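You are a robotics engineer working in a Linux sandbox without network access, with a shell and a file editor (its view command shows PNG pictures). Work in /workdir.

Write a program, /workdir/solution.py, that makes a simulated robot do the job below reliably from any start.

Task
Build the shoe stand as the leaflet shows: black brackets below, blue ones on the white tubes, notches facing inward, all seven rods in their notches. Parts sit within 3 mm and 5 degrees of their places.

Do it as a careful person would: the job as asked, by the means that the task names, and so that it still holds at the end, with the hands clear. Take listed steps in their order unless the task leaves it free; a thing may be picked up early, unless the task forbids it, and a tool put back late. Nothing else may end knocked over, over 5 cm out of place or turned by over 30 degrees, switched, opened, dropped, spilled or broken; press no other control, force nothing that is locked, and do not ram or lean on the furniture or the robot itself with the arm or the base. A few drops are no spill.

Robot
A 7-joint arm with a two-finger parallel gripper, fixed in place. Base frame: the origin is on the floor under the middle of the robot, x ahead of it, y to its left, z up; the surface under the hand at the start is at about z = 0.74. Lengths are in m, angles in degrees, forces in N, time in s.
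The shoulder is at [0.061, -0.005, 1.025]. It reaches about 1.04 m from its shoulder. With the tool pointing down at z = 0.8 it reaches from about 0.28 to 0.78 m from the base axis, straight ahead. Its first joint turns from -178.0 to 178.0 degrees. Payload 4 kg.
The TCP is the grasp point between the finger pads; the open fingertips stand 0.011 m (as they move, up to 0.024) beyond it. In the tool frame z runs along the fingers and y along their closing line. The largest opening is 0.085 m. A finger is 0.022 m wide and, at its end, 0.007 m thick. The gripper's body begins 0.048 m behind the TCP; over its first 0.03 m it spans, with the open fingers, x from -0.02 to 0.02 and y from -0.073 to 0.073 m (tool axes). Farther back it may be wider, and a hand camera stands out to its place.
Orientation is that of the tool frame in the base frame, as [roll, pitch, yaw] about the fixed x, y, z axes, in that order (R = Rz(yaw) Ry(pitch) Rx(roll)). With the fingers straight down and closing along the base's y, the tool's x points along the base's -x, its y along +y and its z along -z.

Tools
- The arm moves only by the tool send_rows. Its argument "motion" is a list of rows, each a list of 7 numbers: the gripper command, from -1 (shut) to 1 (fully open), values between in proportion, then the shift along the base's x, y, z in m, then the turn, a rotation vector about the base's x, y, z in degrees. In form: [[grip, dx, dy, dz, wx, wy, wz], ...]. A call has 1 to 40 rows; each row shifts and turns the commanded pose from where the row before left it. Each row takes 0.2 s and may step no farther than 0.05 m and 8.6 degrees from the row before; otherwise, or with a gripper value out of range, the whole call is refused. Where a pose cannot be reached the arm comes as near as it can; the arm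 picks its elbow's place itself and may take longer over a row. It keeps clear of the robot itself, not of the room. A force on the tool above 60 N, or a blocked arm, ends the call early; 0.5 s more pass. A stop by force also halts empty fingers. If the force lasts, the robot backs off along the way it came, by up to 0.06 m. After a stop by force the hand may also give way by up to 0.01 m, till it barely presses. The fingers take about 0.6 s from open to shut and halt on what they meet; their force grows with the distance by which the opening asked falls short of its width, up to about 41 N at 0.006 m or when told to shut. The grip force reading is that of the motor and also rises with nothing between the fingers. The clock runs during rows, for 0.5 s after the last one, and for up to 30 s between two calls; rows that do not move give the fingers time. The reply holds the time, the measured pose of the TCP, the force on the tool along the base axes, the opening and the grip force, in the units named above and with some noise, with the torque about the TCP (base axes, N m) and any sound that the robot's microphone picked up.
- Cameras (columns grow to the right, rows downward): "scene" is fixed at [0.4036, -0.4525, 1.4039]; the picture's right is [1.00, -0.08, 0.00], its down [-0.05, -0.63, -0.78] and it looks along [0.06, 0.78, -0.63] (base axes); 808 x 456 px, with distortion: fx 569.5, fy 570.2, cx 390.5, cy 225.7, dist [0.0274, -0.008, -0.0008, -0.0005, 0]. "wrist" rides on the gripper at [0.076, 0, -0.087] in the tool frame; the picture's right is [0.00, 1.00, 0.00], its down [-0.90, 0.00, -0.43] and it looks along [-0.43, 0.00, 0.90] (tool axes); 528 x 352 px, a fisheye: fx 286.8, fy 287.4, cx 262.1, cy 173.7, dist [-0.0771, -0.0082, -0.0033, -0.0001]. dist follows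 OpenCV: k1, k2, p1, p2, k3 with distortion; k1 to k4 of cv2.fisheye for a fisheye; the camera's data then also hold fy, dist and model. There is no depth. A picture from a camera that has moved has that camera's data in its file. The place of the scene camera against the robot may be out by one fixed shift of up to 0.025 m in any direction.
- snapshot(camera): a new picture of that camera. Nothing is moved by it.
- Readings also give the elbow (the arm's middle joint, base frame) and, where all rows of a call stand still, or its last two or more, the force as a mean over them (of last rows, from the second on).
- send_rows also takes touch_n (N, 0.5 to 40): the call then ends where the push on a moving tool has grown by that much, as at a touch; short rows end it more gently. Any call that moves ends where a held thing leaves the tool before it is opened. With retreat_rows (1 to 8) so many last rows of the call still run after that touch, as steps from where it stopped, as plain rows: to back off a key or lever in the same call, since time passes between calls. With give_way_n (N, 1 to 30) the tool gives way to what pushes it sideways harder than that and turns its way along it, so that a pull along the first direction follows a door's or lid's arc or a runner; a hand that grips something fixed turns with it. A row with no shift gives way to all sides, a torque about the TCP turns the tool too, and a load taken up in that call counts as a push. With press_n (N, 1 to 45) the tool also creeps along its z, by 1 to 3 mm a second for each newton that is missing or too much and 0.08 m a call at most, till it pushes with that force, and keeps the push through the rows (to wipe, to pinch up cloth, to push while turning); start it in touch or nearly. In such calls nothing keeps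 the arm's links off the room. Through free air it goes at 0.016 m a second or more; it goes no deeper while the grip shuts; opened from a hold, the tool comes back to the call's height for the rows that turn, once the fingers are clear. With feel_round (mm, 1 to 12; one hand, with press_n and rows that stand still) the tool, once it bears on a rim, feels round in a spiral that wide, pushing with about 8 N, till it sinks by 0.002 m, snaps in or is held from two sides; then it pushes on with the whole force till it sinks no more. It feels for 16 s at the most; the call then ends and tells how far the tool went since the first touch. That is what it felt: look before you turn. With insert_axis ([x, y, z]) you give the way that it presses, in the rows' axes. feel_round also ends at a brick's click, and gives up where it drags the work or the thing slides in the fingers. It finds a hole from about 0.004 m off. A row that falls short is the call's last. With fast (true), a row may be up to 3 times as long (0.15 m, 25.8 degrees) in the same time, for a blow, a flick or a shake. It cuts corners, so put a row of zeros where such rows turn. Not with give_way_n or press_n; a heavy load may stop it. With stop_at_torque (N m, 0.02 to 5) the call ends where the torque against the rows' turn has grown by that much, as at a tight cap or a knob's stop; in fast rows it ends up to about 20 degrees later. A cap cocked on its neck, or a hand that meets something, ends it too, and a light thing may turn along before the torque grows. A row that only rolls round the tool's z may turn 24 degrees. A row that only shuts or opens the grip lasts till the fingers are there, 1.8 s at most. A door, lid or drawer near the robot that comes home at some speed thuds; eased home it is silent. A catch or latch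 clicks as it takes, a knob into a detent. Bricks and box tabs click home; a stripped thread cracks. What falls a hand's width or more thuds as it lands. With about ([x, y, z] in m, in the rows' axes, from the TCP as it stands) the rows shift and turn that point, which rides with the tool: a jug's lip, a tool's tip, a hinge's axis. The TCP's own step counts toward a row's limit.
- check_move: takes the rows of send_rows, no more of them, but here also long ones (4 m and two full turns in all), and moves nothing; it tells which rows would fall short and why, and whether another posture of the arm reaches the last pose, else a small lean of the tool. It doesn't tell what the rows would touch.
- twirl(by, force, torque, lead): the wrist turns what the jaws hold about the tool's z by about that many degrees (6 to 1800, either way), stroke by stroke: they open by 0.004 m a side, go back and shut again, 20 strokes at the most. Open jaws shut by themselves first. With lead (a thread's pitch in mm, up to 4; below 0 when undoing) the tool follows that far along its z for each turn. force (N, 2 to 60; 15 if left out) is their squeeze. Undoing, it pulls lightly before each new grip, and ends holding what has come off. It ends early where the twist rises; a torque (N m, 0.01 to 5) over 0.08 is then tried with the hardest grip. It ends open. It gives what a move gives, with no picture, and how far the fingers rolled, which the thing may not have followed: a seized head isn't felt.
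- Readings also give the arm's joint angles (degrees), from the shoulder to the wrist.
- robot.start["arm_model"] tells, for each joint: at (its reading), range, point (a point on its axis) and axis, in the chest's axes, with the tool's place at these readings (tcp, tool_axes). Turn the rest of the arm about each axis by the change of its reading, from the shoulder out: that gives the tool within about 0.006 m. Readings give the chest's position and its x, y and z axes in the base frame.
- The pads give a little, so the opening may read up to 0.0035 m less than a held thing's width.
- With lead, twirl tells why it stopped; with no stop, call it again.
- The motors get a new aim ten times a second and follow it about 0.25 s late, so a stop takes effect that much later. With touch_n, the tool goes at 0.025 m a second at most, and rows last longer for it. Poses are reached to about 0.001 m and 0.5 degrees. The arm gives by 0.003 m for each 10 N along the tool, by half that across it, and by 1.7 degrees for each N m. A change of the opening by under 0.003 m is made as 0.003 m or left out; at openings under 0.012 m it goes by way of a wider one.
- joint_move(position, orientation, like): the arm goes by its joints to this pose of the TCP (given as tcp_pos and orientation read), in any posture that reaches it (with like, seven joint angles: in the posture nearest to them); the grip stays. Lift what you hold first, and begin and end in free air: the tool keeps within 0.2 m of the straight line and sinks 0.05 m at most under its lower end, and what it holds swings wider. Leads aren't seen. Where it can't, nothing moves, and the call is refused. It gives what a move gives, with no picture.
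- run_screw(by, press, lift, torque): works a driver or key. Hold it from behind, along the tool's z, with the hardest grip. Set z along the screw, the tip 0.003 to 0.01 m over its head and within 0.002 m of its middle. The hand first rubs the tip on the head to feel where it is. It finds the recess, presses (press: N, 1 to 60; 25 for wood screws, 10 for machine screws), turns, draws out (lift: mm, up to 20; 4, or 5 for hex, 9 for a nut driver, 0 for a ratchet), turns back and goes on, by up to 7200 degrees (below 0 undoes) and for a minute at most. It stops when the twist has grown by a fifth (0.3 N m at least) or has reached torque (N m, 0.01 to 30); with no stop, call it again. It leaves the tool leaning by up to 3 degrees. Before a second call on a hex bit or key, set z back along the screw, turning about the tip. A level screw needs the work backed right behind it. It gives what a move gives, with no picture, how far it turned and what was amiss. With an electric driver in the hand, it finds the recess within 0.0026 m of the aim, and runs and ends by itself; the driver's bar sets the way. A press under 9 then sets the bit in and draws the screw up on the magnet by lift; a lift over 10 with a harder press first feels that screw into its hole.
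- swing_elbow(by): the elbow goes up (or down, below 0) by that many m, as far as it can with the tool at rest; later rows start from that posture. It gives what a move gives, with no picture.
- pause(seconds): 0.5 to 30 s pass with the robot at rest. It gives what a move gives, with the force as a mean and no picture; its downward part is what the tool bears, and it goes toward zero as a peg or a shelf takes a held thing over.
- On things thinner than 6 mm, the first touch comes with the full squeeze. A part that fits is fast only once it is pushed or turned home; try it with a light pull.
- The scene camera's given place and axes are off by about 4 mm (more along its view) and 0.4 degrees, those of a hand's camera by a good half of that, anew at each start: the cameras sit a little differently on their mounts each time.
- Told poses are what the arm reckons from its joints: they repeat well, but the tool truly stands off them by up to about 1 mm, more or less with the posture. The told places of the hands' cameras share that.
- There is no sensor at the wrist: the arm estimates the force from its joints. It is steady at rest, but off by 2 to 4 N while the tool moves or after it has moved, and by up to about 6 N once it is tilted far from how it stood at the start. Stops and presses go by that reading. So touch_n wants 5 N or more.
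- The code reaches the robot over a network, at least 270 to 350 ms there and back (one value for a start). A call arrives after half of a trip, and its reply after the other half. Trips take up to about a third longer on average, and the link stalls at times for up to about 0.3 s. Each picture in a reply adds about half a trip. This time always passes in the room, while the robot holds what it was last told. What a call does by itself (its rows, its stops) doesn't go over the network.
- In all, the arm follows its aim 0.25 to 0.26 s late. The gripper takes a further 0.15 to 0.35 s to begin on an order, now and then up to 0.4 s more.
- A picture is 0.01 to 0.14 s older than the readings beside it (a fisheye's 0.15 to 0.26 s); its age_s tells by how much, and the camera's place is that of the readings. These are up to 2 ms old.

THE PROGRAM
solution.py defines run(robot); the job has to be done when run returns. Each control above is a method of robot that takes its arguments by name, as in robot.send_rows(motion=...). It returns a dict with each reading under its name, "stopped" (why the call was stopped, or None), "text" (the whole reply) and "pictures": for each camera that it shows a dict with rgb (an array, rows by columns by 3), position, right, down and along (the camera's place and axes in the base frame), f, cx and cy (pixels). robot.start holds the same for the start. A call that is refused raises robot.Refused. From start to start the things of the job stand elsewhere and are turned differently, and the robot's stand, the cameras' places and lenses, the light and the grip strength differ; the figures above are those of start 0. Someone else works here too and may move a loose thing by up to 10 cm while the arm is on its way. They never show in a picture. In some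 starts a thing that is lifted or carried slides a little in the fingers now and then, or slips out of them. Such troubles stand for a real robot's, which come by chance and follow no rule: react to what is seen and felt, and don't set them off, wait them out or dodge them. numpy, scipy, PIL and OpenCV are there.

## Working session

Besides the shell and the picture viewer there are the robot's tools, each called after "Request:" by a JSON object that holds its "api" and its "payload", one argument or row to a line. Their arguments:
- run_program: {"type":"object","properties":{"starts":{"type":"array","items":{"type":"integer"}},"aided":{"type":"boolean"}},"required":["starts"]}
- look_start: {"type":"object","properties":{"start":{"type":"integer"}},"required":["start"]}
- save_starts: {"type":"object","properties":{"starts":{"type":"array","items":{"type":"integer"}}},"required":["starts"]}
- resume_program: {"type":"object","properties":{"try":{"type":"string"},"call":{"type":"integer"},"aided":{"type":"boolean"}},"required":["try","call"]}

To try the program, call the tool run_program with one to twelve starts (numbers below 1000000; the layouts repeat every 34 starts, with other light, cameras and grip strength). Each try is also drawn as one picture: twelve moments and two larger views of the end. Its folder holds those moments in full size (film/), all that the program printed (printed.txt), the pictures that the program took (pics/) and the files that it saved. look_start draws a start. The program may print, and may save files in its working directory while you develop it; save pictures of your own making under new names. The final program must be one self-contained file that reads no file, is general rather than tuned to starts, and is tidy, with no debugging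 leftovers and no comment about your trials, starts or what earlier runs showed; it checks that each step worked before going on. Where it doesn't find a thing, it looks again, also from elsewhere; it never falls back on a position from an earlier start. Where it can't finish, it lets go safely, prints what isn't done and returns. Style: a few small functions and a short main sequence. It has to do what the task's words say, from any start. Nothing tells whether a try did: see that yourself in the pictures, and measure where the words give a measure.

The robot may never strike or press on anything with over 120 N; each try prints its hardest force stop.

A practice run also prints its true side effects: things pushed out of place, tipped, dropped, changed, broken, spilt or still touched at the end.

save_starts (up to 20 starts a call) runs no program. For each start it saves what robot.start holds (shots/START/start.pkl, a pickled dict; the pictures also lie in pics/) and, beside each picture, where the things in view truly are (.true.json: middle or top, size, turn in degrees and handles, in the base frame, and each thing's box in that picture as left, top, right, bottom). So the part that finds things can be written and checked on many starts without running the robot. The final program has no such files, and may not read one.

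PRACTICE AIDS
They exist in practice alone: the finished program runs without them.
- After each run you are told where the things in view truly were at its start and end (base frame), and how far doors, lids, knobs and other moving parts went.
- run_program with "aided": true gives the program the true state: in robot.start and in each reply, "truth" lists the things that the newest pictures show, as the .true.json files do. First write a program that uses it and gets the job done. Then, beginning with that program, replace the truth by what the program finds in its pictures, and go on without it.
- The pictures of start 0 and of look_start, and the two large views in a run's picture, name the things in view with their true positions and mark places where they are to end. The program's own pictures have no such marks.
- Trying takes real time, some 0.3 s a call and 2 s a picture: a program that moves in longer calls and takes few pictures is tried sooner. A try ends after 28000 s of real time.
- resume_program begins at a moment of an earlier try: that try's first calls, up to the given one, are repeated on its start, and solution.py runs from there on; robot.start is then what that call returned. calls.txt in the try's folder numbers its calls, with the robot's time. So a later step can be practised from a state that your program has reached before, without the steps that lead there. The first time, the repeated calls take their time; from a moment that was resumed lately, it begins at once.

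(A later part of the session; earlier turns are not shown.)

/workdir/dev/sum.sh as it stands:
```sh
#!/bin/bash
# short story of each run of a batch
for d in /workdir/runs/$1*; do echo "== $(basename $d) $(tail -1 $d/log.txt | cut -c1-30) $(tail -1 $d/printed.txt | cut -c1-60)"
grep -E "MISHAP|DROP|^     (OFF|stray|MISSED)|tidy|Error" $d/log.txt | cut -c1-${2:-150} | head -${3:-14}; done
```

```bash
cd /workdir && cat src/d_job.py
```

```text
# ---------------------------------------------------------------- the parts and how to hold them

KIT = {'black': 2, 'blue': 2, 'rod': 7, 'tube': 4}
SURE = {'black': 0.24, 'blue': 0.24, 'rod': 0.26, 'tube': 0.22}
HOVER = 55
MAKESHIFT = 20  # grips that cost this much serve only to bring a fallen part to a rest
Grip = collections.namedtuple('Grip', 'cost tool opening width')


def bracket_grips():
    """By the beam's sides; for a fallen bracket by the end of a sleeve, or by the beam's top and bottom."""
    for side, lean, y in itertools.product((90, -90), (20, 10, 0, -10, -20, 35), (0, -30, 30)):
        yield Grip(abs(lean - 20) / 15 + abs(y) / 8, tool(0, y, 12, side, lean), 33, 21)
    for turn, flip in itertools.product((0, 180), repeat=2):
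        for y, lean, (over, z) in itertools.product((-90, 90), (60, 45, 75, 30), ((0, 18), (180, 11))):
            x = min(0, 10.3 - 22 * np.cos(np.radians(lean)))
            yield Grip(MAKESHIFT + abs(lean - 60) / 15, pose(yaw=turn, pitch=over) @ by_tips(x, y, z, 0, lean) @ pose(yaw=flip), 35, 23)
        for y, lean in itertools.product((0, -30, 30, -55, 55), (0, 20)):
            yield Grip(MAKESHIFT + abs(y) / 15, pose(0, 0, 3.7, turn, 90) @ by_tips(0, y, -8, 90 + flip, lean), 37, 25)


def rod_grips():
    for lean, reach, z, opening in itertools.product((20, 0, 45, -45), (14, 10, 4.8), (0, -30, 30, -70, 70, -105, 105), (24, 18)):
        yield Grip(abs(lean - 20) / 10 + (14 - reach) / 3 + (z / 25) ** 2 + (24 - opening) / 3,
                   pose(z=z, pitch=90) @ by_tips(0, 0, -reach, 0, lean), opening, 12)


def tube_grips():
    """From above; for a fallen tube from the side, leaning so that it can be stood up."""
    for opening in (30, 20):
        for z, lean in itertools.product((60, 45), (20, 35, 0)):
            yield Grip((60 - z) / 8 + (30 - opening) / 10 + abs(lean - 20) / 10, tool(0, 0, z, 0, lean), opening, 13)
        for z, lean, flip in itertools.product((45, 55, 20, -10), (30, 45, 18, 0), (0, 180)):
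            yield Grip(MAKESHIFT + abs(z - 45) / 20 + (30 - opening) / 10 + abs(lean - 30) / 15,
                       pose(z=z, pitch=90) @ by_tips(0, 0, -5.2, 0, lean) @ pose(yaw=flip), opening, 13)


GRIPS = {kind: sorted(grips(), key=lambda grip: grip.cost) for kind, grips in
         {'black': bracket_grips, 'blue': bracket_grips, 'rod': rod_grips, 'tube': tube_grips}.items()}


def alike(kind, T):
    """The poses in which a part looks and fits the same, each with a cost for using it."""
    if kind in NOTCHES:
        return [(0, T)]
    if abs(T[2, 2]) > 0.95:
        return [(0, frame(T[:3, 3], T[:3, 2] * T[2, 2], pose(yaw=yaw)[:3, 0])) for yaw in range(0, 360, 30)]
    return [(abs(spin) / 10, frame(T[:3, 3], T[:3, 2] * end, UP) @ pose(yaw=spin)) for end in (1, -1) for spin in (0, -20, 20, -40, 40)]


def attitudes(middle, along):
    """The ways in which a bracket may lie along a line."""
    return [frame(middle, along, UP + 1e-3) @ pose(yaw=spin) @ pose(roll=end) for spin in range(0, 360, 45) for end in (90, -90)]


def offset(kind, A, B):
    """Distance and angle between two poses of a part."""
    turn = angle(A[:3, 2], B[:3, 2])
    turn = max(turn, angle(A[:3, 0], B[:3, 0])) if kind in NOTCHES else min(turn, 180 - turn)
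    return np.array([norm((A - B)[:3, 3]), turn])


class Part:
    def __init__(self, kind, T):
        self.kind, self.shape, self.pose = kind, SHAPES[kind], T

    def sits_at(self, T):
        return all(offset(self.kind, self.pose, T) < (5 if self.kind == 'tube' else 3, 3))

    def fallen(self):
        """Whether the part is tilted otherwise than it is to be in the stand."""
        tilt = angle(self.pose[:3, 2], UP)
        return {'rod': abs(tilt - 90), 'tube': min(tilt, 180 - tilt)}.get(self.kind, tilt) > 4


# ---------------------------------------------------------------- what is where

class Bench:
    """The board, the pan and the parts as they were last seen; also the sightings and grips that came to nothing."""

    def __init__(self, board):
        self.board, self.pan, self.parts, self.mirages, self.bad_grips = board, board, [], [], []

    def things(self, *but):
        return [(FITTINGS, self.board), (PAN, self.pan)] + [(part.shape, part.pose) for part in self.parts if part not in but]

    def at(self, kind, T):
        return next((part for part in self.parts if part.kind == kind and part.sits_at(T)), None)

    def steps(self):
        return [(kind, self.pan @ T) for kind, T in STEPS]

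    def undone(self):
        return [step for step in self.steps() if not self.at(*step)]

    def built(self):
        return [part for step in self.steps() if (part := self.at(*step))]

    def loose(self):
        built = self.built()
        return [part for part in self.parts if part not in built]

    def over_pan(self, shape, T):
        return np.all(abs(apply(inv(self.pan) @ T, shape.skin)[:, :2] - (0, 35)) < (170, 115), 1).any()

    def slots(self, kind):
        return [self.board @ T for T in {'rod': RACK, 'tube': HOLDERS}.get(kind, [])]

    def seats(self, kind):
        """The poses that hold a part of this kind exactly: in the stand, the rack or the holders."""
        return self.slots(kind) + [T for k, T in self.steps() if k == kind]

    def settle(self, part):
        """Takes a part that was seen in a seat to be exactly in it, but for a rod's play along its length."""
        for seat in filter(part.sits_at, self.seats(part.kind)):
            if part.kind not in NOTCHES:
                play = (inv(seat) @ part.pose)[2, 3] * (part.kind == 'rod')
                seat = frame(seat[:3, 3] + play * seat[:3, 2], seat[:3, 2] * (seat[:3, 2] @ part.pose[:3, 2]), part.pose[:3, 0])
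            part.pose = seat

    def follow_pan(self, views, *but):
        """Updates the pan's pose, and with it that of the parts built onto it."""
        built = [part for part in self.built() if part not in but]
        stand = Group([(PAN, np.eye(4))] + [(part.shape, inv(self.pan) @ part.pose) for part in built])
        others = [thing for thing in self.things(*built) if thing[0] is not PAN]
        spreads = [0.2, 0.2, 0.7, 0, 0, 0.05], [3, 3, 0.7, 0, 0, 1], [50, 50, 0.7, 0, 0, 8]
        T, quality, _ = track(stand, self.pan, views, spreads, others)
        if quality < 0.15:
            raise Mishap('the base pan is not to be seen')
        T[2, 3] = self.pan[2, 3]
        if norm((T - self.pan)[:3, 3]) > 0.7 or angle(T[:3, 0], self.pan[:3, 0]) > 0.25:
            for part in built:
                part.pose = T @ inv(self.pan) @ part.pose
            self.pan = T

    def recheck(self, part, views):
        """Updates a part's pose from the views, or forgets the part if it is not there; tells whether it is."""
        starts = [part.pose]
        if part.kind in NOTCHES:
            starts += attitudes(*part.pose[:3, [3, 1]].T) if part.fallen() else [part.pose @ pose(yaw=180)]
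            spreads = [1, 1, 1, 0.6, 0.6, 0.6], [5, 5, 4, 2, 10, 2]
        else:
            spreads = [0.7, 0.7, 0.5, 0.3, 0.3, 0], [3, 3, 4, 1.5, 1.5, 0], [1, 1, 40, 0.4, 0.4, 0], [10, 10, 4, 4, 4, 0]
        part.pose, quality, _ = best_of(track(part.shape, T, views, spreads, self.things(part)) for T in starts)
        self.settle(part)
        if quality < SURE[part.kind] * (0.7 if part in self.built() else 1):
            self.parts.remove(part)
        return part in self.parts

    def has_room(self, kind, T):
        """Whether a part could be at this pose without passing through anything."""
        shape = SHAPES[kind]
        spine = apply(T, np.outer(np.linspace(-0.8, 0.8, 30), shape.half * shape.axis))
        solid = [other.distance(apply(inv(S), spine)).min() for other, S in self.things() + [(GROUND, self.board)]]
        return min(*solid, *LEAFLET.distance(apply(inv(self.board), T[:3, 3]))) > 1

    def sightings(self, kind, views):
        """Fits for a part of this kind that is not known yet: in the empty seats, then anywhere."""
        shape, things = SHAPES[kind], self.things()
        for T in self.seats(kind):
            if not self.at(kind, T):
                yield fit(shape, T, views, [0.7, 0.7, 0.5, 0.2, 0.2, 0], things)
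        for middle, along in streaks(kind, views, self.board, things):
            near = sorted(views, key=lambda view: norm(view.pose[:3, 3] - middle) / 200
                          - view.shows(middle + np.outer([-60, 0, 60], along)).sum())[:4]
            if kind in NOTCHES:
                T = best_of(fit(shape, T, near, [5, 6, 5, 2, 12, 2], things) for T in attitudes(middle, along)).pose
                found = fit(shape, T, views, [2, 2, 2, 1, 3, 1], things)
            else:
                T = fit(shape, frame(middle, along, UP + 1e-3), near, [3, 2, 8, 1, 1.5, 0], things).pose
                found = fit(shape, T, views, [2, 1, 20, 0.5, 1, 0], things)
            if self.has_room(kind, found.pose) and not any(all(offset(kind, found.pose, T) < 8) for T in self.mirages):
                yield found

    def find(self, kind, views):
        """Adds one more part of this kind if the views show one; tells whether they did."""
        best = Fit(None, SURE[kind], 0)
        for found in self.sightings(kind, views):
            best = max(best, found, key=lambda found: found.quality)
            if best.quality > 1.5 * SURE[kind]:
                break
        if best.pose is not None:
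            self.parts.append(Part(kind, best.pose))
            self.settle(self.parts[-1])
        return best.pose is not None

    def take_stock(self, views):
        """Checks the known parts and searches for the others; tells whether the kit is complete."""
        self.follow_pan(views)
        for part in list(self.parts):
            self.recheck(part, views)
        for kind in ('rod', 'tube', 'black', 'blue'):
            while sum(part.kind == kind for part in self.parts) < KIT[kind] and self.find(kind, views):
                pass
        return len(self.parts) == len(STEPS)


# ---------------------------------------------------------------- ways and grips that keep clear

def gap(bench, shape, poses, *but):
    """The least distance (20 at most) between a shape in any of these poses and everything else."""
    cloud, gaps = np.vstack([apply(T, other.skin) for other, T in bench.things(*but)]), [20]
    low, high = shape.skin.min(0)[:, None] - 20, shape.skin.max(0)[:, None] + 20
    for T in poses:
        points, skin = apply(inv(T), cloud).T.copy(), apply(inv(bench.board) @ T, shape.skin)
        gaps.append(shape.distance(points.T[np.all((points > low) & (points < high), 0)]).min(initial=20))
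        gaps.append(LEAFLET.distance(skin[skin[:, 1] > 160]).min(initial=20))
        skin = skin[skin[:, 2] < 30]
        gaps.append(GROUND.distance(skin).min(initial=20))
        gaps.append(PAN.distance(apply(inv(bench.pan) @ bench.board, skin)).min(initial=20))
    return min(gaps)


def above(bench, shape, T, *but):
    """The parts that keep a shape at this pose from going straight up or coming straight down."""
    def overlap(other, height):
        between = inv(other.pose) @ raised(T, height)
        return -min(0, other.shape.distance(apply(between, shape.skin)).min(), shape.distance(apply(inv(between), other.shape.skin)).min())
    return [other for other in bench.parts if other not in but
            and any(overlap(other, z) > 3 + (overlap(other, 0) if z < 30 else 0) for z in range(8, 200, 8))]


def route(bench, A, B, opening, load=None):
    """Corners of the lowest clear way from tool pose A to B; load is a carried shape with its pose in the hand."""
    def clearance(poses, sag):
        carried = gap(bench, load[0], [raised(T @ load[1], -by) for T in poses for by in {0, sag}]) if load else 20
        return min(carried, gap(bench, hand(opening), poses))
    need, ways = min(0, clearance([A, B], 0)) - 3, []
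    for z in max(A[2, 3], B[2, 3]) + np.arange(0, 301, 25):
        corners = [within_reach(raised(T, z - T[2, 3])) for T in (A, B)] + [B]
        up, across, down = (glide(a, b, 25) for a, b in zip([A, *corners], corners))
        if clearance(up[-1:] + across, 15) > 12 and clearance(up + down, 0) > need:
            ways.append((min(posture(T)[1] for T in up + across + down), corners))
            if ways[-1][0] > -0.15:
                break
    if not ways:
        raise Mishap('there is no clear way')
    return max(ways, key=lambda way: way[0])[1]


def ease(bench, T, opening, part):
    """How well the hand can come down to this pose; -inf where it can't."""
    joints, room = posture(T)
    least_room = min(room, posture(raised(T, HOVER))[1])
    if least_room < 0 or T[2, 2] > -0.2 or abs(T[2, 1]) > 0.7 or gap(bench, hand(opening), [T], part) < -1:
        return -np.inf
    clearance = gap(bench, hand(opening), [backed(T, by) for by in (0, 12, 25, 40, 55, 80, 110)], part)
    failures = sum(all(offset('black', T, bad) < 10) for bad in bench.bad_grips)
    comfort = 3 * min(least_room, 0.7) + 0.1 * room - abs(joints[6]) / 100
    return -np.inf if clearance < -1 else min(clearance, 2.5) + comfort - 3 * failures


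def plan(bench, part, goals, limit):
    """The best grip under a cost limit that serves both where the part is and at one of the goals; or None.

    It comes with the part's pose at either end."""
    def hold(grip, places):
        return max(((ease(bench, S @ grip.tool, grip.opening, part) - cost - rank / 20, S) for rank, T in enumerate(places)
                    for cost, S in alike(part.kind, T)), key=lambda option: option[0], default=(-np.inf, None))
    best, choice = -np.inf, None
    for grip in [] if above(bench, part.shape, part.pose, part) else GRIPS[part.kind]:
        if grip.cost >= limit or 5 - grip.cost < best:
            break
        here, start = hold(grip, [part.pose])
        if (here + 5) / 2 - grip.cost > best:
            there, goal = hold(grip, goals)
            if (here + there) / 2 - grip.cost > best:
                best, choice = (here + there) / 2 - grip.cost, (grip, start, goal)
    return choice


def rests(bench, part):
    """Lists of free places to set a part down, nearest first: ready for the stand, then lying in the open."""
    def vacant(T):
        return offset(part.kind, part.pose, T)[0] > 20 and not above(bench, part.shape, raised(T, -25), part)

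    def open_ground(attitudes):
        spots = [bench.board @ pose(x, y, 6, yaw) @ T for T in attitudes
                 for x in (-80, 70, 220, 275, 330, 385) for y in (-125, -55) for yaw in range(0, 360, 45)]
        spots = (T for T in sorted(spots, key=lambda T: offset(part.kind, part.pose, T)[0])
                 if np.all(abs(apply(inv(bench.board) @ T, part.shape.skin))[:, :2] < (443, 163))
                 and all(other is part or norm((T - other.pose)[:3, 3]) > 140 for other in bench.parts if other.fallen())
                 and not bench.over_pan(part.shape, T) and gap(bench, part.shape, [raised(T, 20)], part) > 19 and vacant(T))
        return list(itertools.islice(spots, 40))
    if part.kind in NOTCHES:
        yield open_ground([pose(z=28)])
        yield open_ground([pose(z=11.7, pitch=side) for side in (90, -90)])
    else:
        yield list(filter(vacant, bench.slots(part.kind)))
        yield open_ground([pose(z=6.5, roll=90)] if part.kind == 'tube' else [])


# ---------------------------------------------------------------- the work

def look_from(arm, board, x, y, z, heading=90):
    """A picture from high over a point of the board."""
    arm.move(within_reach(board @ tool(x, y, z, heading, 22)))
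    arm.raise_elbow()
    return arm.look()


def find_board(arm):
    """The board's exact pose; the wrist camera is calibrated on it."""
    arm.move(within_reach(raised(arm.pose, max(0, TABLE_Z + 300 - arm.pose[2, 3]))))
    for azimuth in (None, 0, 40, -40, 20, -20):
        view = arm.look('scene') if azimuth is None else look_from(arm, pose(z=TABLE_Z, yaw=azimuth), 430, 0, 320, 0)
        board, quality, _ = fit(BOARD, spot_board(view)[0], [view], [10, 10, 8, 0.3, 0.3, 1.5])
        if quality < 0.22:
            continue
        views = [look_from(arm, pose(*board[:2, 3], TABLE_Z, bearing(board[:, 0])), 0, 0, 300)]
        board, quality, _ = fit(BOARD, spot_board(views[0])[0], views, [6, 6, 1, 0, 0, 1.5])
        if quality > 0.25:
            board = pose(*board[:2, 3], TABLE_Z, bearing(board[:, 0]))
            spots = (0, 30, 215, 0), (260, -10, 250, 70), (0, 0, 215, 90), (0, 30, 215, 180), (-270, -50, 250, 110)
            board, arm.mount = calibrate(BOARD, board, views + [look_from(arm, board, *spot) for spot in spots])
            return board
    raise Mishap('the board was not found')


def survey(arm, bench):
    """Looks over the whole table, from further places while a part is missing."""
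    arm.move(within_reach(raised(arm.pose, max(0, TABLE_Z + 285 - arm.pose[2, 3]))))
    arm.jaws(85)
    views = []
    for spots in (((-290, -50), (-140, -120), (0, -20), (170, -130), (280, -10), (370, -110)),
                  ((450, 20), (180, 60), (0, -150), (-180, 50), (-450, -120))):
        views += [look_from(arm, bench.board, x, y, 285, 90 - x / 12) for x, y in spots]
        if bench.take_stock(views):
            return


def approach(arm, bench, part, grip):
    """Comes over the part, looking at it twice on the way down; tells whether it lies as was thought."""
    arm.opening, planned = grip.opening, part.pose
    arm.move(*route(bench, arm.pose, within_reach(backed(planned @ grip.tool, 120)), round(max(arm.opening, arm.width))))
    arm.raise_elbow()
    views = [arm.look()]
    arm.move(backed(planned @ grip.tool, HOVER))
    if not bench.recheck(part, views + [arm.look()]):
        bench.mirages.append(planned)
        raise Mishap(f'the {part.kind} is not where it was')
    return all(offset(part.kind, part.pose, planned) < (6, 5))


def pick(arm, bench, part, grip):
    """Grips the part and lifts it; returns its pose in the hand."""
    T = part.pose @ grip.tool
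    arm.move(backed(T, HOVER - 10))
    bench.parts.remove(part)
    bench.bad_grips.append(T)
    if arm.feel_down(T) > 5:
        raise Mishap(f'the fingers met something beside the {part.kind}')
    arm.jaws(0)
    if abs(arm.width - grip.width) > 3.5:
        raise Mishap(f'the fingers missed the {part.kind}')
    bench.bad_grips.pop()
    miss = inv(arm.pose) @ T
    held = pose(miss[0, 3], 0, miss[2, 3], pitch=np.degrees(miss[0, 2])) @ inv(grip.tool)  # the pads square up the rest
    arm.move(raised(arm.pose, HOVER), step=15)
    return held


def in_hand(arm, part, held):
    """The part's pose in the hand, in case it has slid; only a bracket's shows well enough."""
    if arm.width < 6:
        raise Mishap(f'the {part.kind} slipped out')
    if part.kind not in NOTCHES:
        return held
    axes = frame(arm.pose[:3, 3], UP, np.cross(UP, arm.pose[:3, 1]))
    spreads = [0.5, 0.2, 0.5, 0.1, 0.2, 0.1], [1.5, 0.2, 6, 0.1, 3, 0.1], [3, 0.2, 15, 0.1, 8, 0.1]
    T, quality, _ = track(part.shape, arm.pose @ held, [arm.look()], spreads, axes=axes)
    return inv(arm.pose) @ T if quality > SURE[part.kind] else held


def place(arm, bench, part, held, goal):
    """Carries the held part to the goal and lowers it, a little to either side if it meets a rim.

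    A part that has slid down in the fingers stops early too, but by less than a rim is high."""
    arm.move(*route(bench, arm.pose, raised(goal @ inv(held), HOVER), round(arm.width), (part.shape, held)))
    rim = 12 if part.kind == 'rod' else 20
    for aside in (0, 4, -4, 0, 8, -8):
        held = in_hand(arm, part, held)
        T = goal @ inv(held)
        T = pose(*(aside * frame(T[:3, 3], UP, T[:3, 1])[:3, 1])) @ T
        arm.move(raised(T, max(HOVER, arm.pose[2, 3] - T[2, 3])))
        short = arm.feel_down(raised(T, -15)) - 15
        if arm.width < 6:
            raise Mishap(f'the {part.kind} slipped out')
        if -12 < short < rim:
            part.pose = goal
            return
        rim = max(rim, short - 15)
        arm.move(raised(T, max(HOVER, short + 35)), step=15)
        if short < 0:
            break
    raise Mishap(f'the {part.kind} would not go in')


def release(arm, bench, part, grip):
    """Opens the fingers, draws back and sees how the part sits."""
    arm.jaws(grip.opening)
    bench.parts.append(part)
    arm.move(backed(arm.pose, HOVER), step=20)
    views = [arm.look()]
    arm.move(within_reach(raised(arm.pose, 120 - HOVER)))
    views.append(arm.look())
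    if bench.over_pan(part.shape, part.pose):
        bench.follow_pan(views, part)
    if not bench.recheck(part, views):
        raise Mishap(f'the {part.kind} is not where it was put')


def transfer(arm, bench, part, goals, limit=np.inf):
    """Moves a part to one of the goals, or back to where it was; tells whether there was a grip to try it with."""
    choice = plan(bench, part, goals, limit)
    if not choice:
        return False
    grip, part.pose, goal = choice
    if approach(arm, bench, part, grip):
        held = pick(arm, bench, part, grip)
        try:
            place(arm, bench, part, held, goal)
        except Mishap:
            if arm.width > 6:
                place(arm, bench, part, held, part.pose)
                release(arm, bench, part, grip)
            raise
        release(arm, bench, part, grip)
    return True


def tidy(arm, bench, parts):
    """Brings one of these parts to a rest; if none can be taken, then a part that hems the first one in."""
    def nearness(other):
        skin = apply(other.pose, other.shape.skin) - parts[0].pose[:3, 3]
        return norm(np.minimum(skin, (np.inf, np.inf, 0)), axis=1).min()
    near = sorted((other for other in bench.parts if other not in parts and nearness(other) < 160), key=nearness)
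    if not any(transfer(arm, bench, part, places) for part in parts + near for places in rests(bench, part)):
        raise Mishap(f'the {parts[0].kind} cannot be taken')


def advance(arm, bench):
    """Does the next step, or first clears away a part that has fallen or is in the way."""
    kind, goal = bench.undone()[0]
    astray = [part for part in bench.loose() if part.fallen() or bench.over_pan(part.shape, part.pose)]
    astray += [part for part in above(bench, SHAPES[kind], goal) if part not in astray]
    ready = sorted((part for part in bench.loose() if part.kind == kind), key=lambda part: (
        any(map(part.sits_at, bench.slots(kind))), offset(kind, part.pose, goal) @ (1, kind in NOTCHES)))
    if not astray and not ready:
        raise Mishap(f'a {kind} is missing')
    if astray or not any(transfer(arm, bench, part, [goal], MAKESHIFT) for part in ready):
        tidy(arm, bench, astray or ready)


def let_go(arm):
    """Sets down whatever the fingers still hold, and draws the hand back."""
    if arm.opening == 0 and arm.width > 6:
        arm.feel_down(raised(arm.pose, TABLE_Z + 25 - arm.pose[2, 3]))
    if arm.opening == 0:
        arm.jaws(arm.width + 12)
    arm.send(glide(arm.pose, backed(arm.pose, HOVER), 20))


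def build(arm, bench):
    """Takes the leaflet's steps in order; looks over the table anew after each mishap and at the end."""
    setbacks, fewest = 0, len(STEPS)
    while setbacks < 8:
        try:
            survey(arm, bench)
            if not bench.undone():
                return
            for _ in range(len(STEPS) + 5):
                if bench.undone():
                    advance(arm, bench)
        except Mishap as mishap:
            print(f'Looking again: {mishap}')
            let_go(arm)
        setbacks = 0 if len(bench.undone()) < fewest else setbacks + 1
        fewest = min(fewest, len(bench.undone()))


def run(robot):
    arm, bench = Arm(robot), Bench(np.eye(4))
    try:
        bench = Bench(find_board(arm))
        build(arm, bench)
    except (Mishap, robot.Refused) as reason:
        print(f'Stopped: {reason}')
        let_go(arm)
    undone = [kind for kind, _ in bench.undone()]
    print(f'Not done: {", ".join(undone)}' if undone else 'The shoe stand is built.')
```

```bash
cd /workdir; ls runs | tail -20; ls dev; cat dev/t.py | head -60
```

```text
007_start6
007_start7
008_start1
008_start12
008_start6
009_start12
009_start4
010_start1
010_start12
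010_start6
011_start12
011_start16
011_start3
011_start6
012_start11
012_start12
012_start13
012_start16
012_start8
012_start9
aided_v1.py
base.py
build.sh
cam.py
exp1.py
show.py
sum.sh
t.py
t1.py
t10.py
t11.py
t12.py
t13.py
t14.py
t15.py
t16.py
t17.py
t18.py
t19.py
t2.py
t20.py
t21.py
t22.py
t3.py
t4.py
t5.py
t6.py
t7.py
t8.py
t9.py
tail.py
"""dev helpers: load the sources as one module, truth conversion, overlays"""
import glob, pickle, json, sys, time
import numpy as np, cv2
src = ''.join(open(f).read() for f in sorted(glob.glob('/workdir/src/?_*.py')))
open('/tmp/core.py', 'w').write(src)
sys.path.insert(0, '/tmp')
import core
from core import *
np.set_printoptions(precision=1, suppress=True, linewidth=170)
KIND = {'lower bracket': 'black', 'upper bracket': 'blue', 'shelf rod': 'rod', 'upright tube': 'tube'}
def true_pose(x):
    c = np.array(x['centre']) * 1000
    if x['name'] == 'shelf rod': return pose(*c, x['yaw'], 90)
    return pose(*c, x['yaw'])
def true_parts(truth): return [(KIND[x['name']], true_pose(x)) for x in truth if x['name'] in KIND]
def true_board(truth):
    tubes = np.array([x['centre'] for x in truth if x['name'] == 'upright tube']) * 1000
    rods = np.array([x['centre'] for x in truth if x['name'] == 'shelf rod']) * 1000
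    yaw = [x['yaw'] for x in truth if x['name'] == 'upright tube'][0]
    B = pose(yaw=yaw)[:3, :3]
    o = ((tubes.mean(0) - B @ [312, 125, 0]) * 4 + (rods.mean(0) - B @ [-316, 0, 0]) * 7) / 11
    return pose(o[0], o[1], 740, yaw)
def shot(n):
    s = pickle.load(open(f'/workdir/shots/{n}/start.pkl', 'rb'))
    return s, json.load(open(f'/workdir/shots/{n}/pics/000_scene.true.json'))['things']
def load(name): return pickle.load(open(f'/workdir/runs/{name}/log.pkl', 'rb'))
def six(T): return np.r_[T[:3, 3], Rotation.from_matrix(T[:3, :3]).as_rotvec(degrees=True)]
def draw(view, items, k=2, label='', things=(), hand_too=False, crop=None, gamma=0.7):
    im = (255 * (view.data['rgb'][:, :, ::-1] / 255.) ** gamma).astype(np.uint8)
    im = cv2.resize(im, None, fx=k, fy=k, interpolation=cv2.INTER_CUBIC)
    cols = [(0, 0, 255), (0, 255, 255), (255, 0, 255), (0, 255, 0)]
    for i, it in enumerate(list(items) + ([view.hand] if hand_too else [])):
        shape, T = it[:2]
        P = shape.outline((inv(T) @ view.pose)[:3, 3])[:, 0]; P = apply(T, P)
        if it is not view.hand: P = P[view.shows(P, things)]
        for u in (view.pixels(P) + 0.5) * k - 0.5:
            cv2.circle(im, (int(u[0] * 16), int(u[1] * 16)), 16 if it is not view.hand else 30, it[2] if len(it) > 2 else cols[0 if it is not view.hand else 1], -1, cv2.LINE_AA, 4)
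    if crop: im = im[int(crop[1] * k):int(crop[3] * k), int(crop[0] * k):int(crop[2] * k)].copy()
    cv2.putText(im, label, (5, 20), 0, 0.7, (0, 0, 255), 2)
    return im
def sheet(ims, name, cols=2):
    h, w = max(i.shape[0] for i in ims), max(i.shape[1] for i in ims)
    ims = [cv2.copyMakeBorder(i, 0, h - i.shape[0], 0, w - i.shape[1], 0) for i in ims]
    while len(ims) % cols: ims.append(ims[0] * 0)
    cv2.imwrite('/workdir/v/' + name + '.png', np.vstack([np.hstack(ims[i:i + cols]) for i in range(0, len(ims), cols)]))
def campose(d):
    T = np.eye(4); T[:3] = np.c_[d['right'], d['down'], d['along'], np.multiply(d['position'], 1000)]; return T
def old_view(run, name, mount=np.eye(4), w=None, L={}):
    if run not in L: L[run] = dict(load(run))
    s = shot(int(run.split('start')[1]))[0]
    d = L[run][name]['pictures']['wrist']
    T = campose(d) @ inv(inv(tool_pose(s)) @ campose(s['pictures']['wrist']))
    if w is None:
        w = {'l': 34, 'u': 34, 'r': 24, 't': 30}.get(name[0], 85) if '_' in name else 85
        if name.endswith(('shut', 'above')): w = {'l': 21, 'u': 21, 'r': 12, 't': 13}[name[0]]
    v = View(d, {'width': w / 1000, 'tcp_pos': T[:3, 3] / 1000, 'orientation': Rotation.from_matrix(T[:3, :3]).as_euler('xyz', degrees=True)}, mount)
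    v.truth = L[run][name]['truth']
    return v
def calls(run): return pickle.load(open(f'/workdir/runs/{run}/calls.pkl', 'rb'))
def run_views(run, mount=np.eye(4), upto=10**9):
```

```bash
cd /workdir && dev/sum.sh 012 170 16
```

```text
== 012_start11 [565 t1248 c401] END Not done: rod, tube, tube, tube, rod, rod, rod, rod
[130 t240 c57] tidy ['tube']
[259 t447 c70] tidy ['blue']
     OFF rod [-3.6 81.6 30.6] ax[-0.1 91. ] true [ 0. 87. 47.] yaw 180 tilt 1
     OFF tube [-145.1  124.9  137.2] ax[137.4   0. ] true [-144.9  124.5  116. ] yaw 30 tilt 0
     OFF tube [144.9 124.8 143.1] ax[-106.2    0.2] true [145.  124.4 116. ] yaw -1 tilt 0
     MISSED tube true [145.  124.4 116. ] yaw -1 tilt 0
[388 t669 c90] tidy ['rod', 'tube', 'tube', 'blue', 'blue', 'rod']
[408 t726 c104] tidy ['rod', 'tube', 'tube', 'blue', 'blue']
[427 t773 c118] tidy ['rod', 'tube', 'tube', 'blue', 'blue']
[446 t821 c132] tidy ['rod', 'tube', 'tube', 'blue', 'blue']
[465 t867 c147] tidy ['rod', 'tube', 'tube', 'blue', 'blue']
[465 t867 c169] MISHAP in tidy the rod cannot be taken
     OFF rod [-3.6 81.  29.7] ax[-0.1 90.8] true [ 0. 87. 47.] yaw 180 tilt 1
     OFF tube [-145.1  124.3  136.7] ax[-130.4    0.1] true [-144.9  124.5  116. ] yaw 30 tilt 0
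     OFF tube [145.5 124.9 143.2] ax[-121.1    0.2] true [145.  124.4 116. ] yaw -1 tilt 0
     MISSED tube true [145.  124.4 116. ] yaw -1 tilt 0
== 012_start12 [756 t1543 c344] END Not done: rod, tube, tube, blue, rod, rod, rod, rod
     stray blue [473.   14.5  10.8] rpy[  7.9 -88.2 172. ] true [473.5  14.1  11.5] yaw -0 tilt 90
[28 t45 c50] tidy ['blue']
[39 t98 c53] MISHAP in place stopped in row 5: the held thing left the tool; the commanded pose is now the measured one
[39 t98 c53] MISHAP in tidy stopped in row 5: the held thing left the tool; the commanded pose is now the measured one
     stray blue [409.3 -19.5  16.3] rpy[  5.2 -86.4 156.9] true [409.2 -20.5  17.5] yaw -15 tilt 90
[55 t122 c64] tidy ['blue']
[63 t151 c67] MISHAP in pick the fingers missed the blue
[63 t151 c67] MISHAP in tidy the fingers missed the blue
     stray blue [407.6 -21.   15.9] rpy[  0.5 -86.1 163.7] true [407.1 -21.2  17.5] yaw -13 tilt 90
[83 t180 c77] tidy ['blue']
[88 t200 c80] tidy ['blue']
[100 t230 c84] MISHAP in place the arm fell short
[110 t249 c86] MISHAP in tidy the arm fell short
     stray blue [406.5 -20.2  16.3] rpy[  3.2 -86.6 160.4] true [406.3 -20.5  17.5] yaw -13 tilt 90
[125 t275 c99] tidy ['blue']
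[130 t296 c102] tidy ['blue']
== 012_start13 [546 t1137 c261] END Not done: rod, tube, tube, blue, rod, rod, rod, rod
     OFF rod [-2.9 80.5 31.4] ax[ 0.3 90.9] true [ 0.3 86.9 46.5] yaw 180 tilt 1
     OFF tube [-144.6  124.5  137.3] ax[-54.3   0. ] true [-144.6  124.5  115.5] yaw 30 tilt 0
[331 t612 c98] tidy ['rod', 'tube', 'blue', 'blue', 'rod']
[351 t669 c111] tidy ['rod', 'tube', 'blue', 'blue']
[370 t716 c122] tidy ['rod', 'tube', 'blue', 'blue']
[389 t762 c135] tidy ['rod', 'tube', 'blue', 'blue']
[408 t809 c148] tidy ['rod', 'tube', 'blue', 'blue']
[428 t852 c158] tidy ['rod', 'tube', 'blue']
[447 t885 c162] tidy ['rod', 'tube', 'blue']
[447 t885 c165] MISHAP in tidy the rod cannot be taken
     OFF rod [-2.9 81.2 30.4] ax[ 0.2 90.8] true [ 0.3 86.9 46.5] yaw 180 tilt 0
     OFF tube [-144.6  124.1  137.4] ax[-107.9    0.1] true [-144.6  124.5  115.5] yaw 30 tilt 0
[461 t911 c175] tidy ['rod', 'tube', 'blue']
[461 t911 c179] MISHAP in tidy the rod cannot be taken
     OFF rod [-3.1 81.4 29.3] ax[ 0.1 90.7] true [ 0.3 86.9 46.5] yaw 180 tilt 0
     OFF tube [-144.7  124.1  137.7] ax[-138.4    0.1] true [-144.6  124.5  115.5] yaw 30 tilt 0
== 012_start16 [960 t1864 c410] END Not done: tube, tube, blue, rod, rod, rod, rod
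[48 t110 c85] tidy ['black']
[104 t202 c89] MISHAP in place stopped in row 6: the held thing left the tool; the commanded pose is now the measured one
[164 t310 c102] tidy ['tube']
[176 t330 c106] tidy ['tube']
[188 t350 c109] tidy ['tube']
[200 t372 c113] tidy ['tube']
[212 t392 c116] tidy ['tube']
[224 t411 c119] tidy ['tube']
[236 t431 c123] tidy ['tube']
[248 t454 c126] tidy ['tube']
[260 t475 c130] tidy ['tube']
[285 t524 c143] tidy ['tube']
[298 t547 c146] tidy ['tube']
[310 t569 c150] tidy ['tube']
[322 t589 c153] tidy ['tube']
[334 t611 c157] tidy ['tube']
== 012_start8 [742 t1457 c285] END Not done: rod, tube, tube, blue, rod, rod, rod, rod
[114 t223 c57] MISHAP in pick stopped in row 4: the held thing left the tool; the commanded pose is now the measured one
     OFF rod [-2.4 83.6 23. ] ax[-0.1 89.8] true [-0.9 87.6 47. ] yaw -180 tilt 0
     OFF tube [-144.8  124.9  136.5] ax[-109.8    0. ] true [-145.2  125.5  116. ] yaw 30 tilt 0
[367 t670 c93] tidy ['rod', 'tube', 'blue', 'blue', 'rod']
[387 t726 c105] tidy ['rod', 'tube', 'blue', 'blue']
[406 t770 c117] tidy ['rod', 'tube', 'blue', 'blue']
[425 t817 c130] tidy ['rod', 'tube', 'blue', 'blue']
[444 t864 c143] tidy ['rod', 'tube', 'blue', 'blue']
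[464 t904 c153] tidy ['rod', 'tube', 'blue']
[483 t940 c159] tidy ['rod', 'tube', 'tube', 'blue']
[506 t975 c161] tidy ['rod', 'tube', 'blue']
[506 t975 c166] MISHAP in tidy the rod cannot be taken
     OFF rod [-2.1 82.6 23.7] ax[-0.2 89.7] true [-0.2 86.8 47. ] yaw -180 tilt 0
     OFF tube [-144.9  124.2  137.7] ax[-73.2   0.1] true [-145.2  125.5  116. ] yaw 30 tilt 0
     stray tube [287.  136.7  81.1] ax[-113.8    4.6] true [286.8 139.7  82. ] yaw 31 tilt 6
[520 t1003 c177] tidy ['rod', 'tube', 'tube', 'blue']
== 012_start9 [526 t1136 c304] END Not done: tube, tube, rod, rod, rod, rod
     OFF tube [-144.3  125.3  137. ] ax[-105.9    0. ] true [-144.1  125.1  114.3] yaw 30 tilt 0
[330 t598 c83] tidy ['tube', 'blue']
[350 t651 c91] tidy ['tube', 'blue']
[369 t691 c98] tidy ['tube', 'blue']
[388 t737 c110] tidy ['tube', 'blue']
[407 t784 c123] tidy ['tube', 'blue']
[426 t821 c135] tidy ['tube', 'blue']
[426 t821 c147] MISHAP in tidy the tube cannot be taken
     OFF tube [-144.6  124.8  136.1] ax[-87.1   0.2] true [-144.1  125.1  114.3] yaw 30 tilt 0
[441 t854 c156] tidy ['tube', 'blue']
[441 t854 c167] MISHAP in tidy the tube cannot be taken
     OFF tube [-144.7  125.1  136.2] ax[-80.9   0.3] true [-144.1  125.1  114.3] yaw 30 tilt 0
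     OFF tube [146.  125.7 142.7] ax[-61.8   0.2] true [145.8 124.7 114.3] yaw 30 tilt 0
     MISSED tube true [145.8 124.7 114.3] yaw 30 tilt 0
[455 t896 c177] tidy ['tube', 'tube', 'blue']
[455 t896 c190] MISHAP in tidy the tube cannot be taken
```

```bash
cd /workdir && sed -n 60,200p dev/t.py; grep -n "" runs/012_start11/log.txt | awk -F: '$1>0' | grep -n -E "survey|tidy|MISHAP" | head -8
```

```text
def run_views(run, mount=np.eye(4), upto=10**9):
    """{call number: (data, readings, truth)} of the wrist pictures"""
    start, cs = calls(run); last = start; out = {}
    for i, (name, kw, r) in enumerate(cs[:upto]):
        if name == 'snapshot':
            if 'wrist' in r['pictures']: out[i + 1] = (r['pictures']['wrist'], last, r.get('truth'))
        else: last = r
    return out
import re
def setup(run):
    """board, mount as the run found them"""
    m = re.search(r'find_board -> \[(.*?)\] mount \[(.*?)\]', open(f'/workdir/runs/{run}/log.txt').read())
    return nudge(np.array(m[1].split(), float)), nudge(np.array(m[2].split(','), float))
def views_of(run, lo, hi):
    B, M = setup(run); return B, [View(d, r, M) for i, (d, r, _) in run_views(run).items() if lo <= i <= hi]
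def loc(B, T, kind):
    L = inv(B) @ T
    if kind in ('rod', 'tube'): return f'{L[:3, 3]} ax{np.array([bearing(L[:, 2]), angle(L[:3, 2], UP)])}'
    return f'{L[:3, 3]} rpy{Rotation.from_matrix(L[:3, :3]).as_euler("xyz", degrees=True)}'
5:5:[13 t25 c3] survey 
334:334:[27 t44 c50] survey -> 15 parts, undone 15 pan [0. 0. 0.] rpy[-0.  0. -0.]
430:430:[130 t240 c57] tidy ['tube']
547:547:[259 t447 c70] tidy ['blue']
653:653:[375 t648 c81] survey 
717:717:[388 t669 c90] survey -> 15 parts, undone 3 pan [0. 0. 0.] rpy[-0.  0. -0.]
722:722:[388 t669 c90] tidy ['rod', 'tube', 'tube', 'blue', 'blue', 'rod']
737:737:[408 t726 c104] tidy ['rod', 'tube', 'tube', 'blue', 'blue']
```

```bash
cd /workdir && awk '/^\[130 /' runs/012_start11/log.txt | cut -c1-170 | head -20; echo; awk '/^\[259 /' runs/012_start11/log.txt | cut -c1-170 | head -20; echo;  awk '/^\[164 /' runs/012_start16/log.txt | cut -c1-170 | head -20
```

```text
[130 t240 c57]       fit tube 2 v [227.8 124.8  81.1] ax[-83.9   0.2] moved [-0.2  0.1  0.1  0.1 -0.2 -0. ] q 0.56 s 96 
[130 t240 c57]       fit tube 2 v [226.8 123.4  83.1] ax[52.1  1.6] moved [-1.9  0.7  2.1  0.6  1.4  0. ] q 0.53 s 92 
[130 t240 c57]       fit tube 2 v [227.9 125.2  82.8] ax[-69.5   0.1] moved [ 0.2  0.1  1.8  0.1 -0.1 -0. ] q 0.56 s 96 
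[130 t240 c57]       fit tube 2 v [223.4 116.2  81. ] ax[61.1  7.2] moved [-9.7  2.2 -0.   1.7  7.   0. ] q 0.59 s 110 
[130 t240 c57] tidy ['tube']

[259 t447 c69]       fit pan 2 v [0.2 0.1 0.2] rpy[-0.  -0.   0.1] moved [ 0.2  0.1  0.2 -0.  -0.   0.1] q 0.42 s 889 
[259 t447 c69]       fit pan 2 v [0.7 0.4 0.5] rpy[0.  0.  0.2] moved [0.7 0.4 0.5 0.  0.  0.2] q 0.42 s 902 
[259 t447 c69]       fit pan 2 v [0.5 0.4 0.2] rpy[-0.  -0.   0.2] moved [ 0.5  0.4  0.2 -0.  -0.   0.2] q 0.42 s 900 
[259 t447 c69]       fit blue 2 v [147.9  34.3 192.5] rpy[  0.4  -0.5 179.8] moved [-2.9  0.7  0.5  0.4 -0.5 -0.2] q 0.39 s 172 
[259 t447 c69]       fit blue 2 v [147.9  34.2 192.3] rpy[  0.6  -0.6 179.8] moved [-2.9  0.8  0.3  0.6 -0.6 -0.2] q 0.40 s 184 
[259 t447 c70]       fit blue 2 v [145.4  34.3 192.8] rpy[ 0.  -0.  -0.2] moved [ 0.4 -0.7  0.8  0.  -0.  -0.2] q 0.51 s 252 
[259 t447 c70]       fit blue 2 v [145.5  34.3 192.9] rpy[ 0.  -0.4 -0.2] moved [ 0.5 -0.7  0.9  0.  -0.4 -0.2] q 0.50 s 268 
[259 t447 c70] release -> blue [145.4  34.3 192.8] rpy[ 0.  -0.  -0.2] pan [0. 0. 0.] rpy[-0.  0. -0.] undone 5
[259 t447 c70] tidy ['blue']

[164 t310 c102]       fit tube 2 v [228.1 124.9  81.1] ax[-53.9   0.2] moved [-0.  -0.2  0.1  0.1 -0.1 -0. ] q 0.50 s 85 
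[164 t310 c102]       fit tube 2 v [228.2 126.2  82.5] ax[-78.2   0.9] moved [ 1.2  0.2  1.5  0.4 -0.8  0. ] q 0.52 s 87 
[164 t310 c102]       fit tube 2 v [228.2 125.5  83.3] ax[-51.3   0.2] moved [ 0.5 -0.1  2.3  0.2 -0.1  0. ] q 0.51 s 88 
[164 t310 c102]       fit tube 2 v [225.  118.6  82.8] ax[62.3  5.7] moved [-7.   1.2  1.8  1.2  5.6 -0. ] q 0.54 s 98 
[164 t310 c102] tidy ['tube']
```

```bash
cd /workdir && grep -E "fit blue|pick blue|place blue|release -> blue|tidy" runs/012_start11/log.txt | awk -F'[][ ]' '$2>=27 && $2<=310' | cut -c1-175 | tail -42
```

```text
[244 t423 c68]       fit blue 2 v [339.1 -45.   34.2] rpy[  -1.    -2.7 -179.9] moved [ 1.  -0.1 -0.1  0.1 -2.7 -0. ] q 0.48 s 285 
[244 t423 c68]       fit blue 2 v [340.  -45.1  34.1] rpy[ 1.  -0.2 -0. ] moved [-0.1  0.1 -0.2 -0.1 -0.2 -0.1] q 0.55 s 277 
[244 t423 c68]       fit blue 2 v [340.2 -45.   34. ] rpy[ 1.2 -0.7 -0.1] moved [ 0.   0.1 -0.2  0.1 -0.7 -0.2] q 0.54 s 291 
[244 t423 c68] pick blue [339.1 -45.   34.2] rpy[  -1.    -2.7 -179.9] cost 0.0 tool [339.7 -45.3  46.1] rpy[-177.1  -21.    89.1]
[248 t431 c68] place blue [145.  35. 192.] rpy[  0.   0. 180.] w 21.3 tool [145.   35.3 203.5] rpy[180.  -20.3  90. ]
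[252 t436 c68]       fit blue 1 v [144.4  33.6 246.6] rpy[   0.2   -0.1 -179.7] moved [-0.4 -0.  -0.  -0.   0.   0. ] q 0.29 s 35 HAND
[252 t436 c68]       fit blue 1 v [144.4  33.4 247.1] rpy[   1.2   -0.1 -179.7] moved [-0.4  0.   0.4 -0.   1.   0.1] q 0.30 s 37 HAND
[252 t436 c68]       fit blue 1 v [144.4  33.4 247. ] rpy[   1.3   -0.1 -179.8] moved [-0.4  0.   0.3 -0.   1.2  0. ] q 0.30 s 37 HAND
[259 t447 c69]       fit blue 2 v [147.9  34.3 192.5] rpy[  0.4  -0.5 179.8] moved [-2.9  0.7  0.5  0.4 -0.5 -0.2] q 0.39 s 172 
[259 t447 c69]       fit blue 2 v [147.9  34.2 192.3] rpy[  0.6  -0.6 179.8] moved [-2.9  0.8  0.3  0.6 -0.6 -0.2] q 0.40 s 184 
[259 t447 c70]       fit blue 2 v [145.4  34.3 192.8] rpy[ 0.  -0.  -0.2] moved [ 0.4 -0.7  0.8  0.  -0.  -0.2] q 0.51 s 252 
[259 t447 c70]       fit blue 2 v [145.5  34.3 192.9] rpy[ 0.  -0.4 -0.2] moved [ 0.5 -0.7  0.9  0.  -0.4 -0.2] q 0.50 s 268 
[259 t447 c70] release -> blue [145.4  34.3 192.8] rpy[ 0.  -0.  -0.2] pan [0. 0. 0.] rpy[-0.  0. -0.] undone 5
[259 t447 c70] tidy ['blue']
[265 t456 c72]       fit blue 2 v [144.7  34.5 192.3] rpy[ 0.2 -0.1 -0.1] moved [-0.6  0.2 -0.5  0.2 -0.   0. ] q 0.51 s 252 
[265 t456 c72]       fit blue 2 v [144.7  34.5 192.1] rpy[ 0.4  0.  -0.2] moved [-0.6  0.2 -0.7  0.4  0.   0. ] q 0.50 s 258 
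[265 t456 c72]       fit blue 2 v [147.4  34.5 192.3] rpy[  0.   -0.5 179.8] moved [-2.  -0.2 -0.5  0.1 -0.5 -0. ] q 0.38 s 169 
[265 t456 c72]       fit blue 2 v [147.2  34.4 191.8] rpy[  0.4  -1.3 179.8] moved [-1.8 -0.1 -1.   0.4 -1.3 -0. ] q 0.41 s 217 
[265 t456 c72] pick blue [144.7  34.5 192.3] rpy[ 0.2 -0.1 -0.1] cost 0.0 tool [144.7  34.5 204.3] rpy[179.9 -20.2  89.9]
[269 t464 c72] place blue [275. -55.  34.] rpy[ 0.  0. 45.] w 20.8 tool [275.  -55.   46.3] rpy[180.  -20.1 135. ]
[272 t468 c72]       fit blue 1 v [275.5 -54.7  89. ] rpy[-0.1 -0.4 44.7] moved [-0.3  0.   0.1  0.   0.  -0. ] q 0.57 s 94 HAND
[272 t468 c72]       fit blue 1 v [275.5 -54.7  89.1] rpy[-0.6 -0.4 44.7] moved [-0.2  0.   0.1  0.   0.6 -0. ] q 0.57 s 94 HAND
[272 t468 c72]       fit blue 1 v [275.5 -54.7  89.1] rpy[-0.6 -0.4 44.7] moved [-0.2  0.   0.1  0.   0.6 -0. ] q 0.57 s 94 HAND
[279 t478 c73]       fit blue 2 v [274.5 -54.   34.4] rpy[ 0.3 -0.1 44.8] moved [ 0.4  1.1  0.4  0.3 -0.1 -0.2] q 0.59 s 304 
[279 t478 c73]       fit blue 2 v [274.6 -53.9  34.5] rpy[ 0.5 -0.6 44.8] moved [ 0.5  1.1  0.5  0.5 -0.6 -0.2] q 0.59 s 311 
[279 t478 c73]       fit blue 2 v [274.1 -54.3  34.6] rpy[  -0.4   -0.9 -135.2] moved [ 0.1 -1.1  0.6 -0.4 -0.9 -0.2] q 0.44 s 210 
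[279 t478 c73]       fit blue 2 v [273.8 -54.6  34.6] rpy[  -0.6   -2.5 -135.1] moved [ 0.6 -1.1  0.6 -0.6 -2.5 -0.1] q 0.49 s 263 
[279 t478 c73] release -> blue [274.5 -54.   34.4] rpy[ 0.3 -0.1 44.8] pan [0. 0. 0.] rpy[-0.  0. -0.] undone 5
[284 t488 c73]       fit blue 2 v [273.7 -53.5  34.5] rpy[-0.3 -0.3 44.9] moved [-0.3  0.9  0.1 -0.6 -0.2  0.1] q 0.55 s 276 
[284 t488 c73]       fit blue 2 v [273.7 -53.4  34.5] rpy[-0.5 -0.8 45. ] moved [-0.1  1.   0.1 -0.8 -0.7  0.2] q 0.54 s 278 
[284 t488 c73]       fit blue 2 v [273.4 -53.8  34.5] rpy[   0.1   -0.7 -135.1] moved [ 0.7 -0.9  0.1  0.4 -0.8  0.1] q 0.42 s 193 
[284 t488 c73]       fit blue 2 v [273.2 -54.   34.3] rpy[   0.2   -1.7 -135.1] moved [ 1.  -0.9 -0.1  0.6 -1.9  0. ] q 0.49 s 274 
[284 t488 c73] pick blue [273.7 -53.5  34.5] rpy[-0.3 -0.3 44.9] cost 0.0 tool [273.6 -53.5  46.5] rpy[-179.7  -20.3  -45.2]
[288 t496 c73] place blue [145.  35. 192.] rpy[  0.   0. 180.] w 21.3 tool [145.   35.5 204.5] rpy[180.  -20.4  90. ]
[292 t505 c73]       fit blue 1 v [145.6  35.2 247.9] rpy[  0.2   0.1 179.8] moved [ 0.   0.2 -0.2 -0.   0.  -0. ] q 0.57 s 88 HAND
[292 t505 c73]       fit blue 1 v [145.6  35.  247.8] rpy[  0.6   0.1 179.8] moved [-0.   0.2 -0.2 -0.   0.4 -0. ] q 0.57 s 89 HAND
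[292 t505 c73]       fit blue 1 v [145.7  35.9 244.8] rpy[ -1.4   0.1 179.9] moved [ 0.4  0.1 -3.2 -0.  -1.6  0. ] q 0.58 s 90 HAND
[299 t515 c74]       fit blue 2 v [145.4  34.8 192.2] rpy[ -0.2   0.  180. ] moved [-0.4  0.2  0.2 -0.2  0.  -0. ] q 0.50 s 247 
[299 t515 c75]       fit blue 2 v [145.4  34.8 192.3] rpy[ -0.3   0.  180. ] moved [-0.4  0.2  0.3 -0.3  0.  -0. ] q 0.49 s 245 
[299 t515 c75]       fit blue 2 v [145.6  34.9 192.3] rpy[ 0.1 -0.4 -0. ] moved [ 0.6 -0.1  0.3  0.1 -0.4 -0. ] q 0.35 s 148 
[299 t515 c75]       fit blue 2 v [145.6  35.  192.6] rpy[ 0.6 -0.7 -0. ] moved [ 0.6 -0.   0.6  0.5 -0.7 -0. ] q 0.34 s 146 
[299 t515 c75] release -> blue [145.  35. 192.] rpy[  0.   0. 180.] pan [0. 0. 0.] rpy[-0.  0. -0.] undone 4
```

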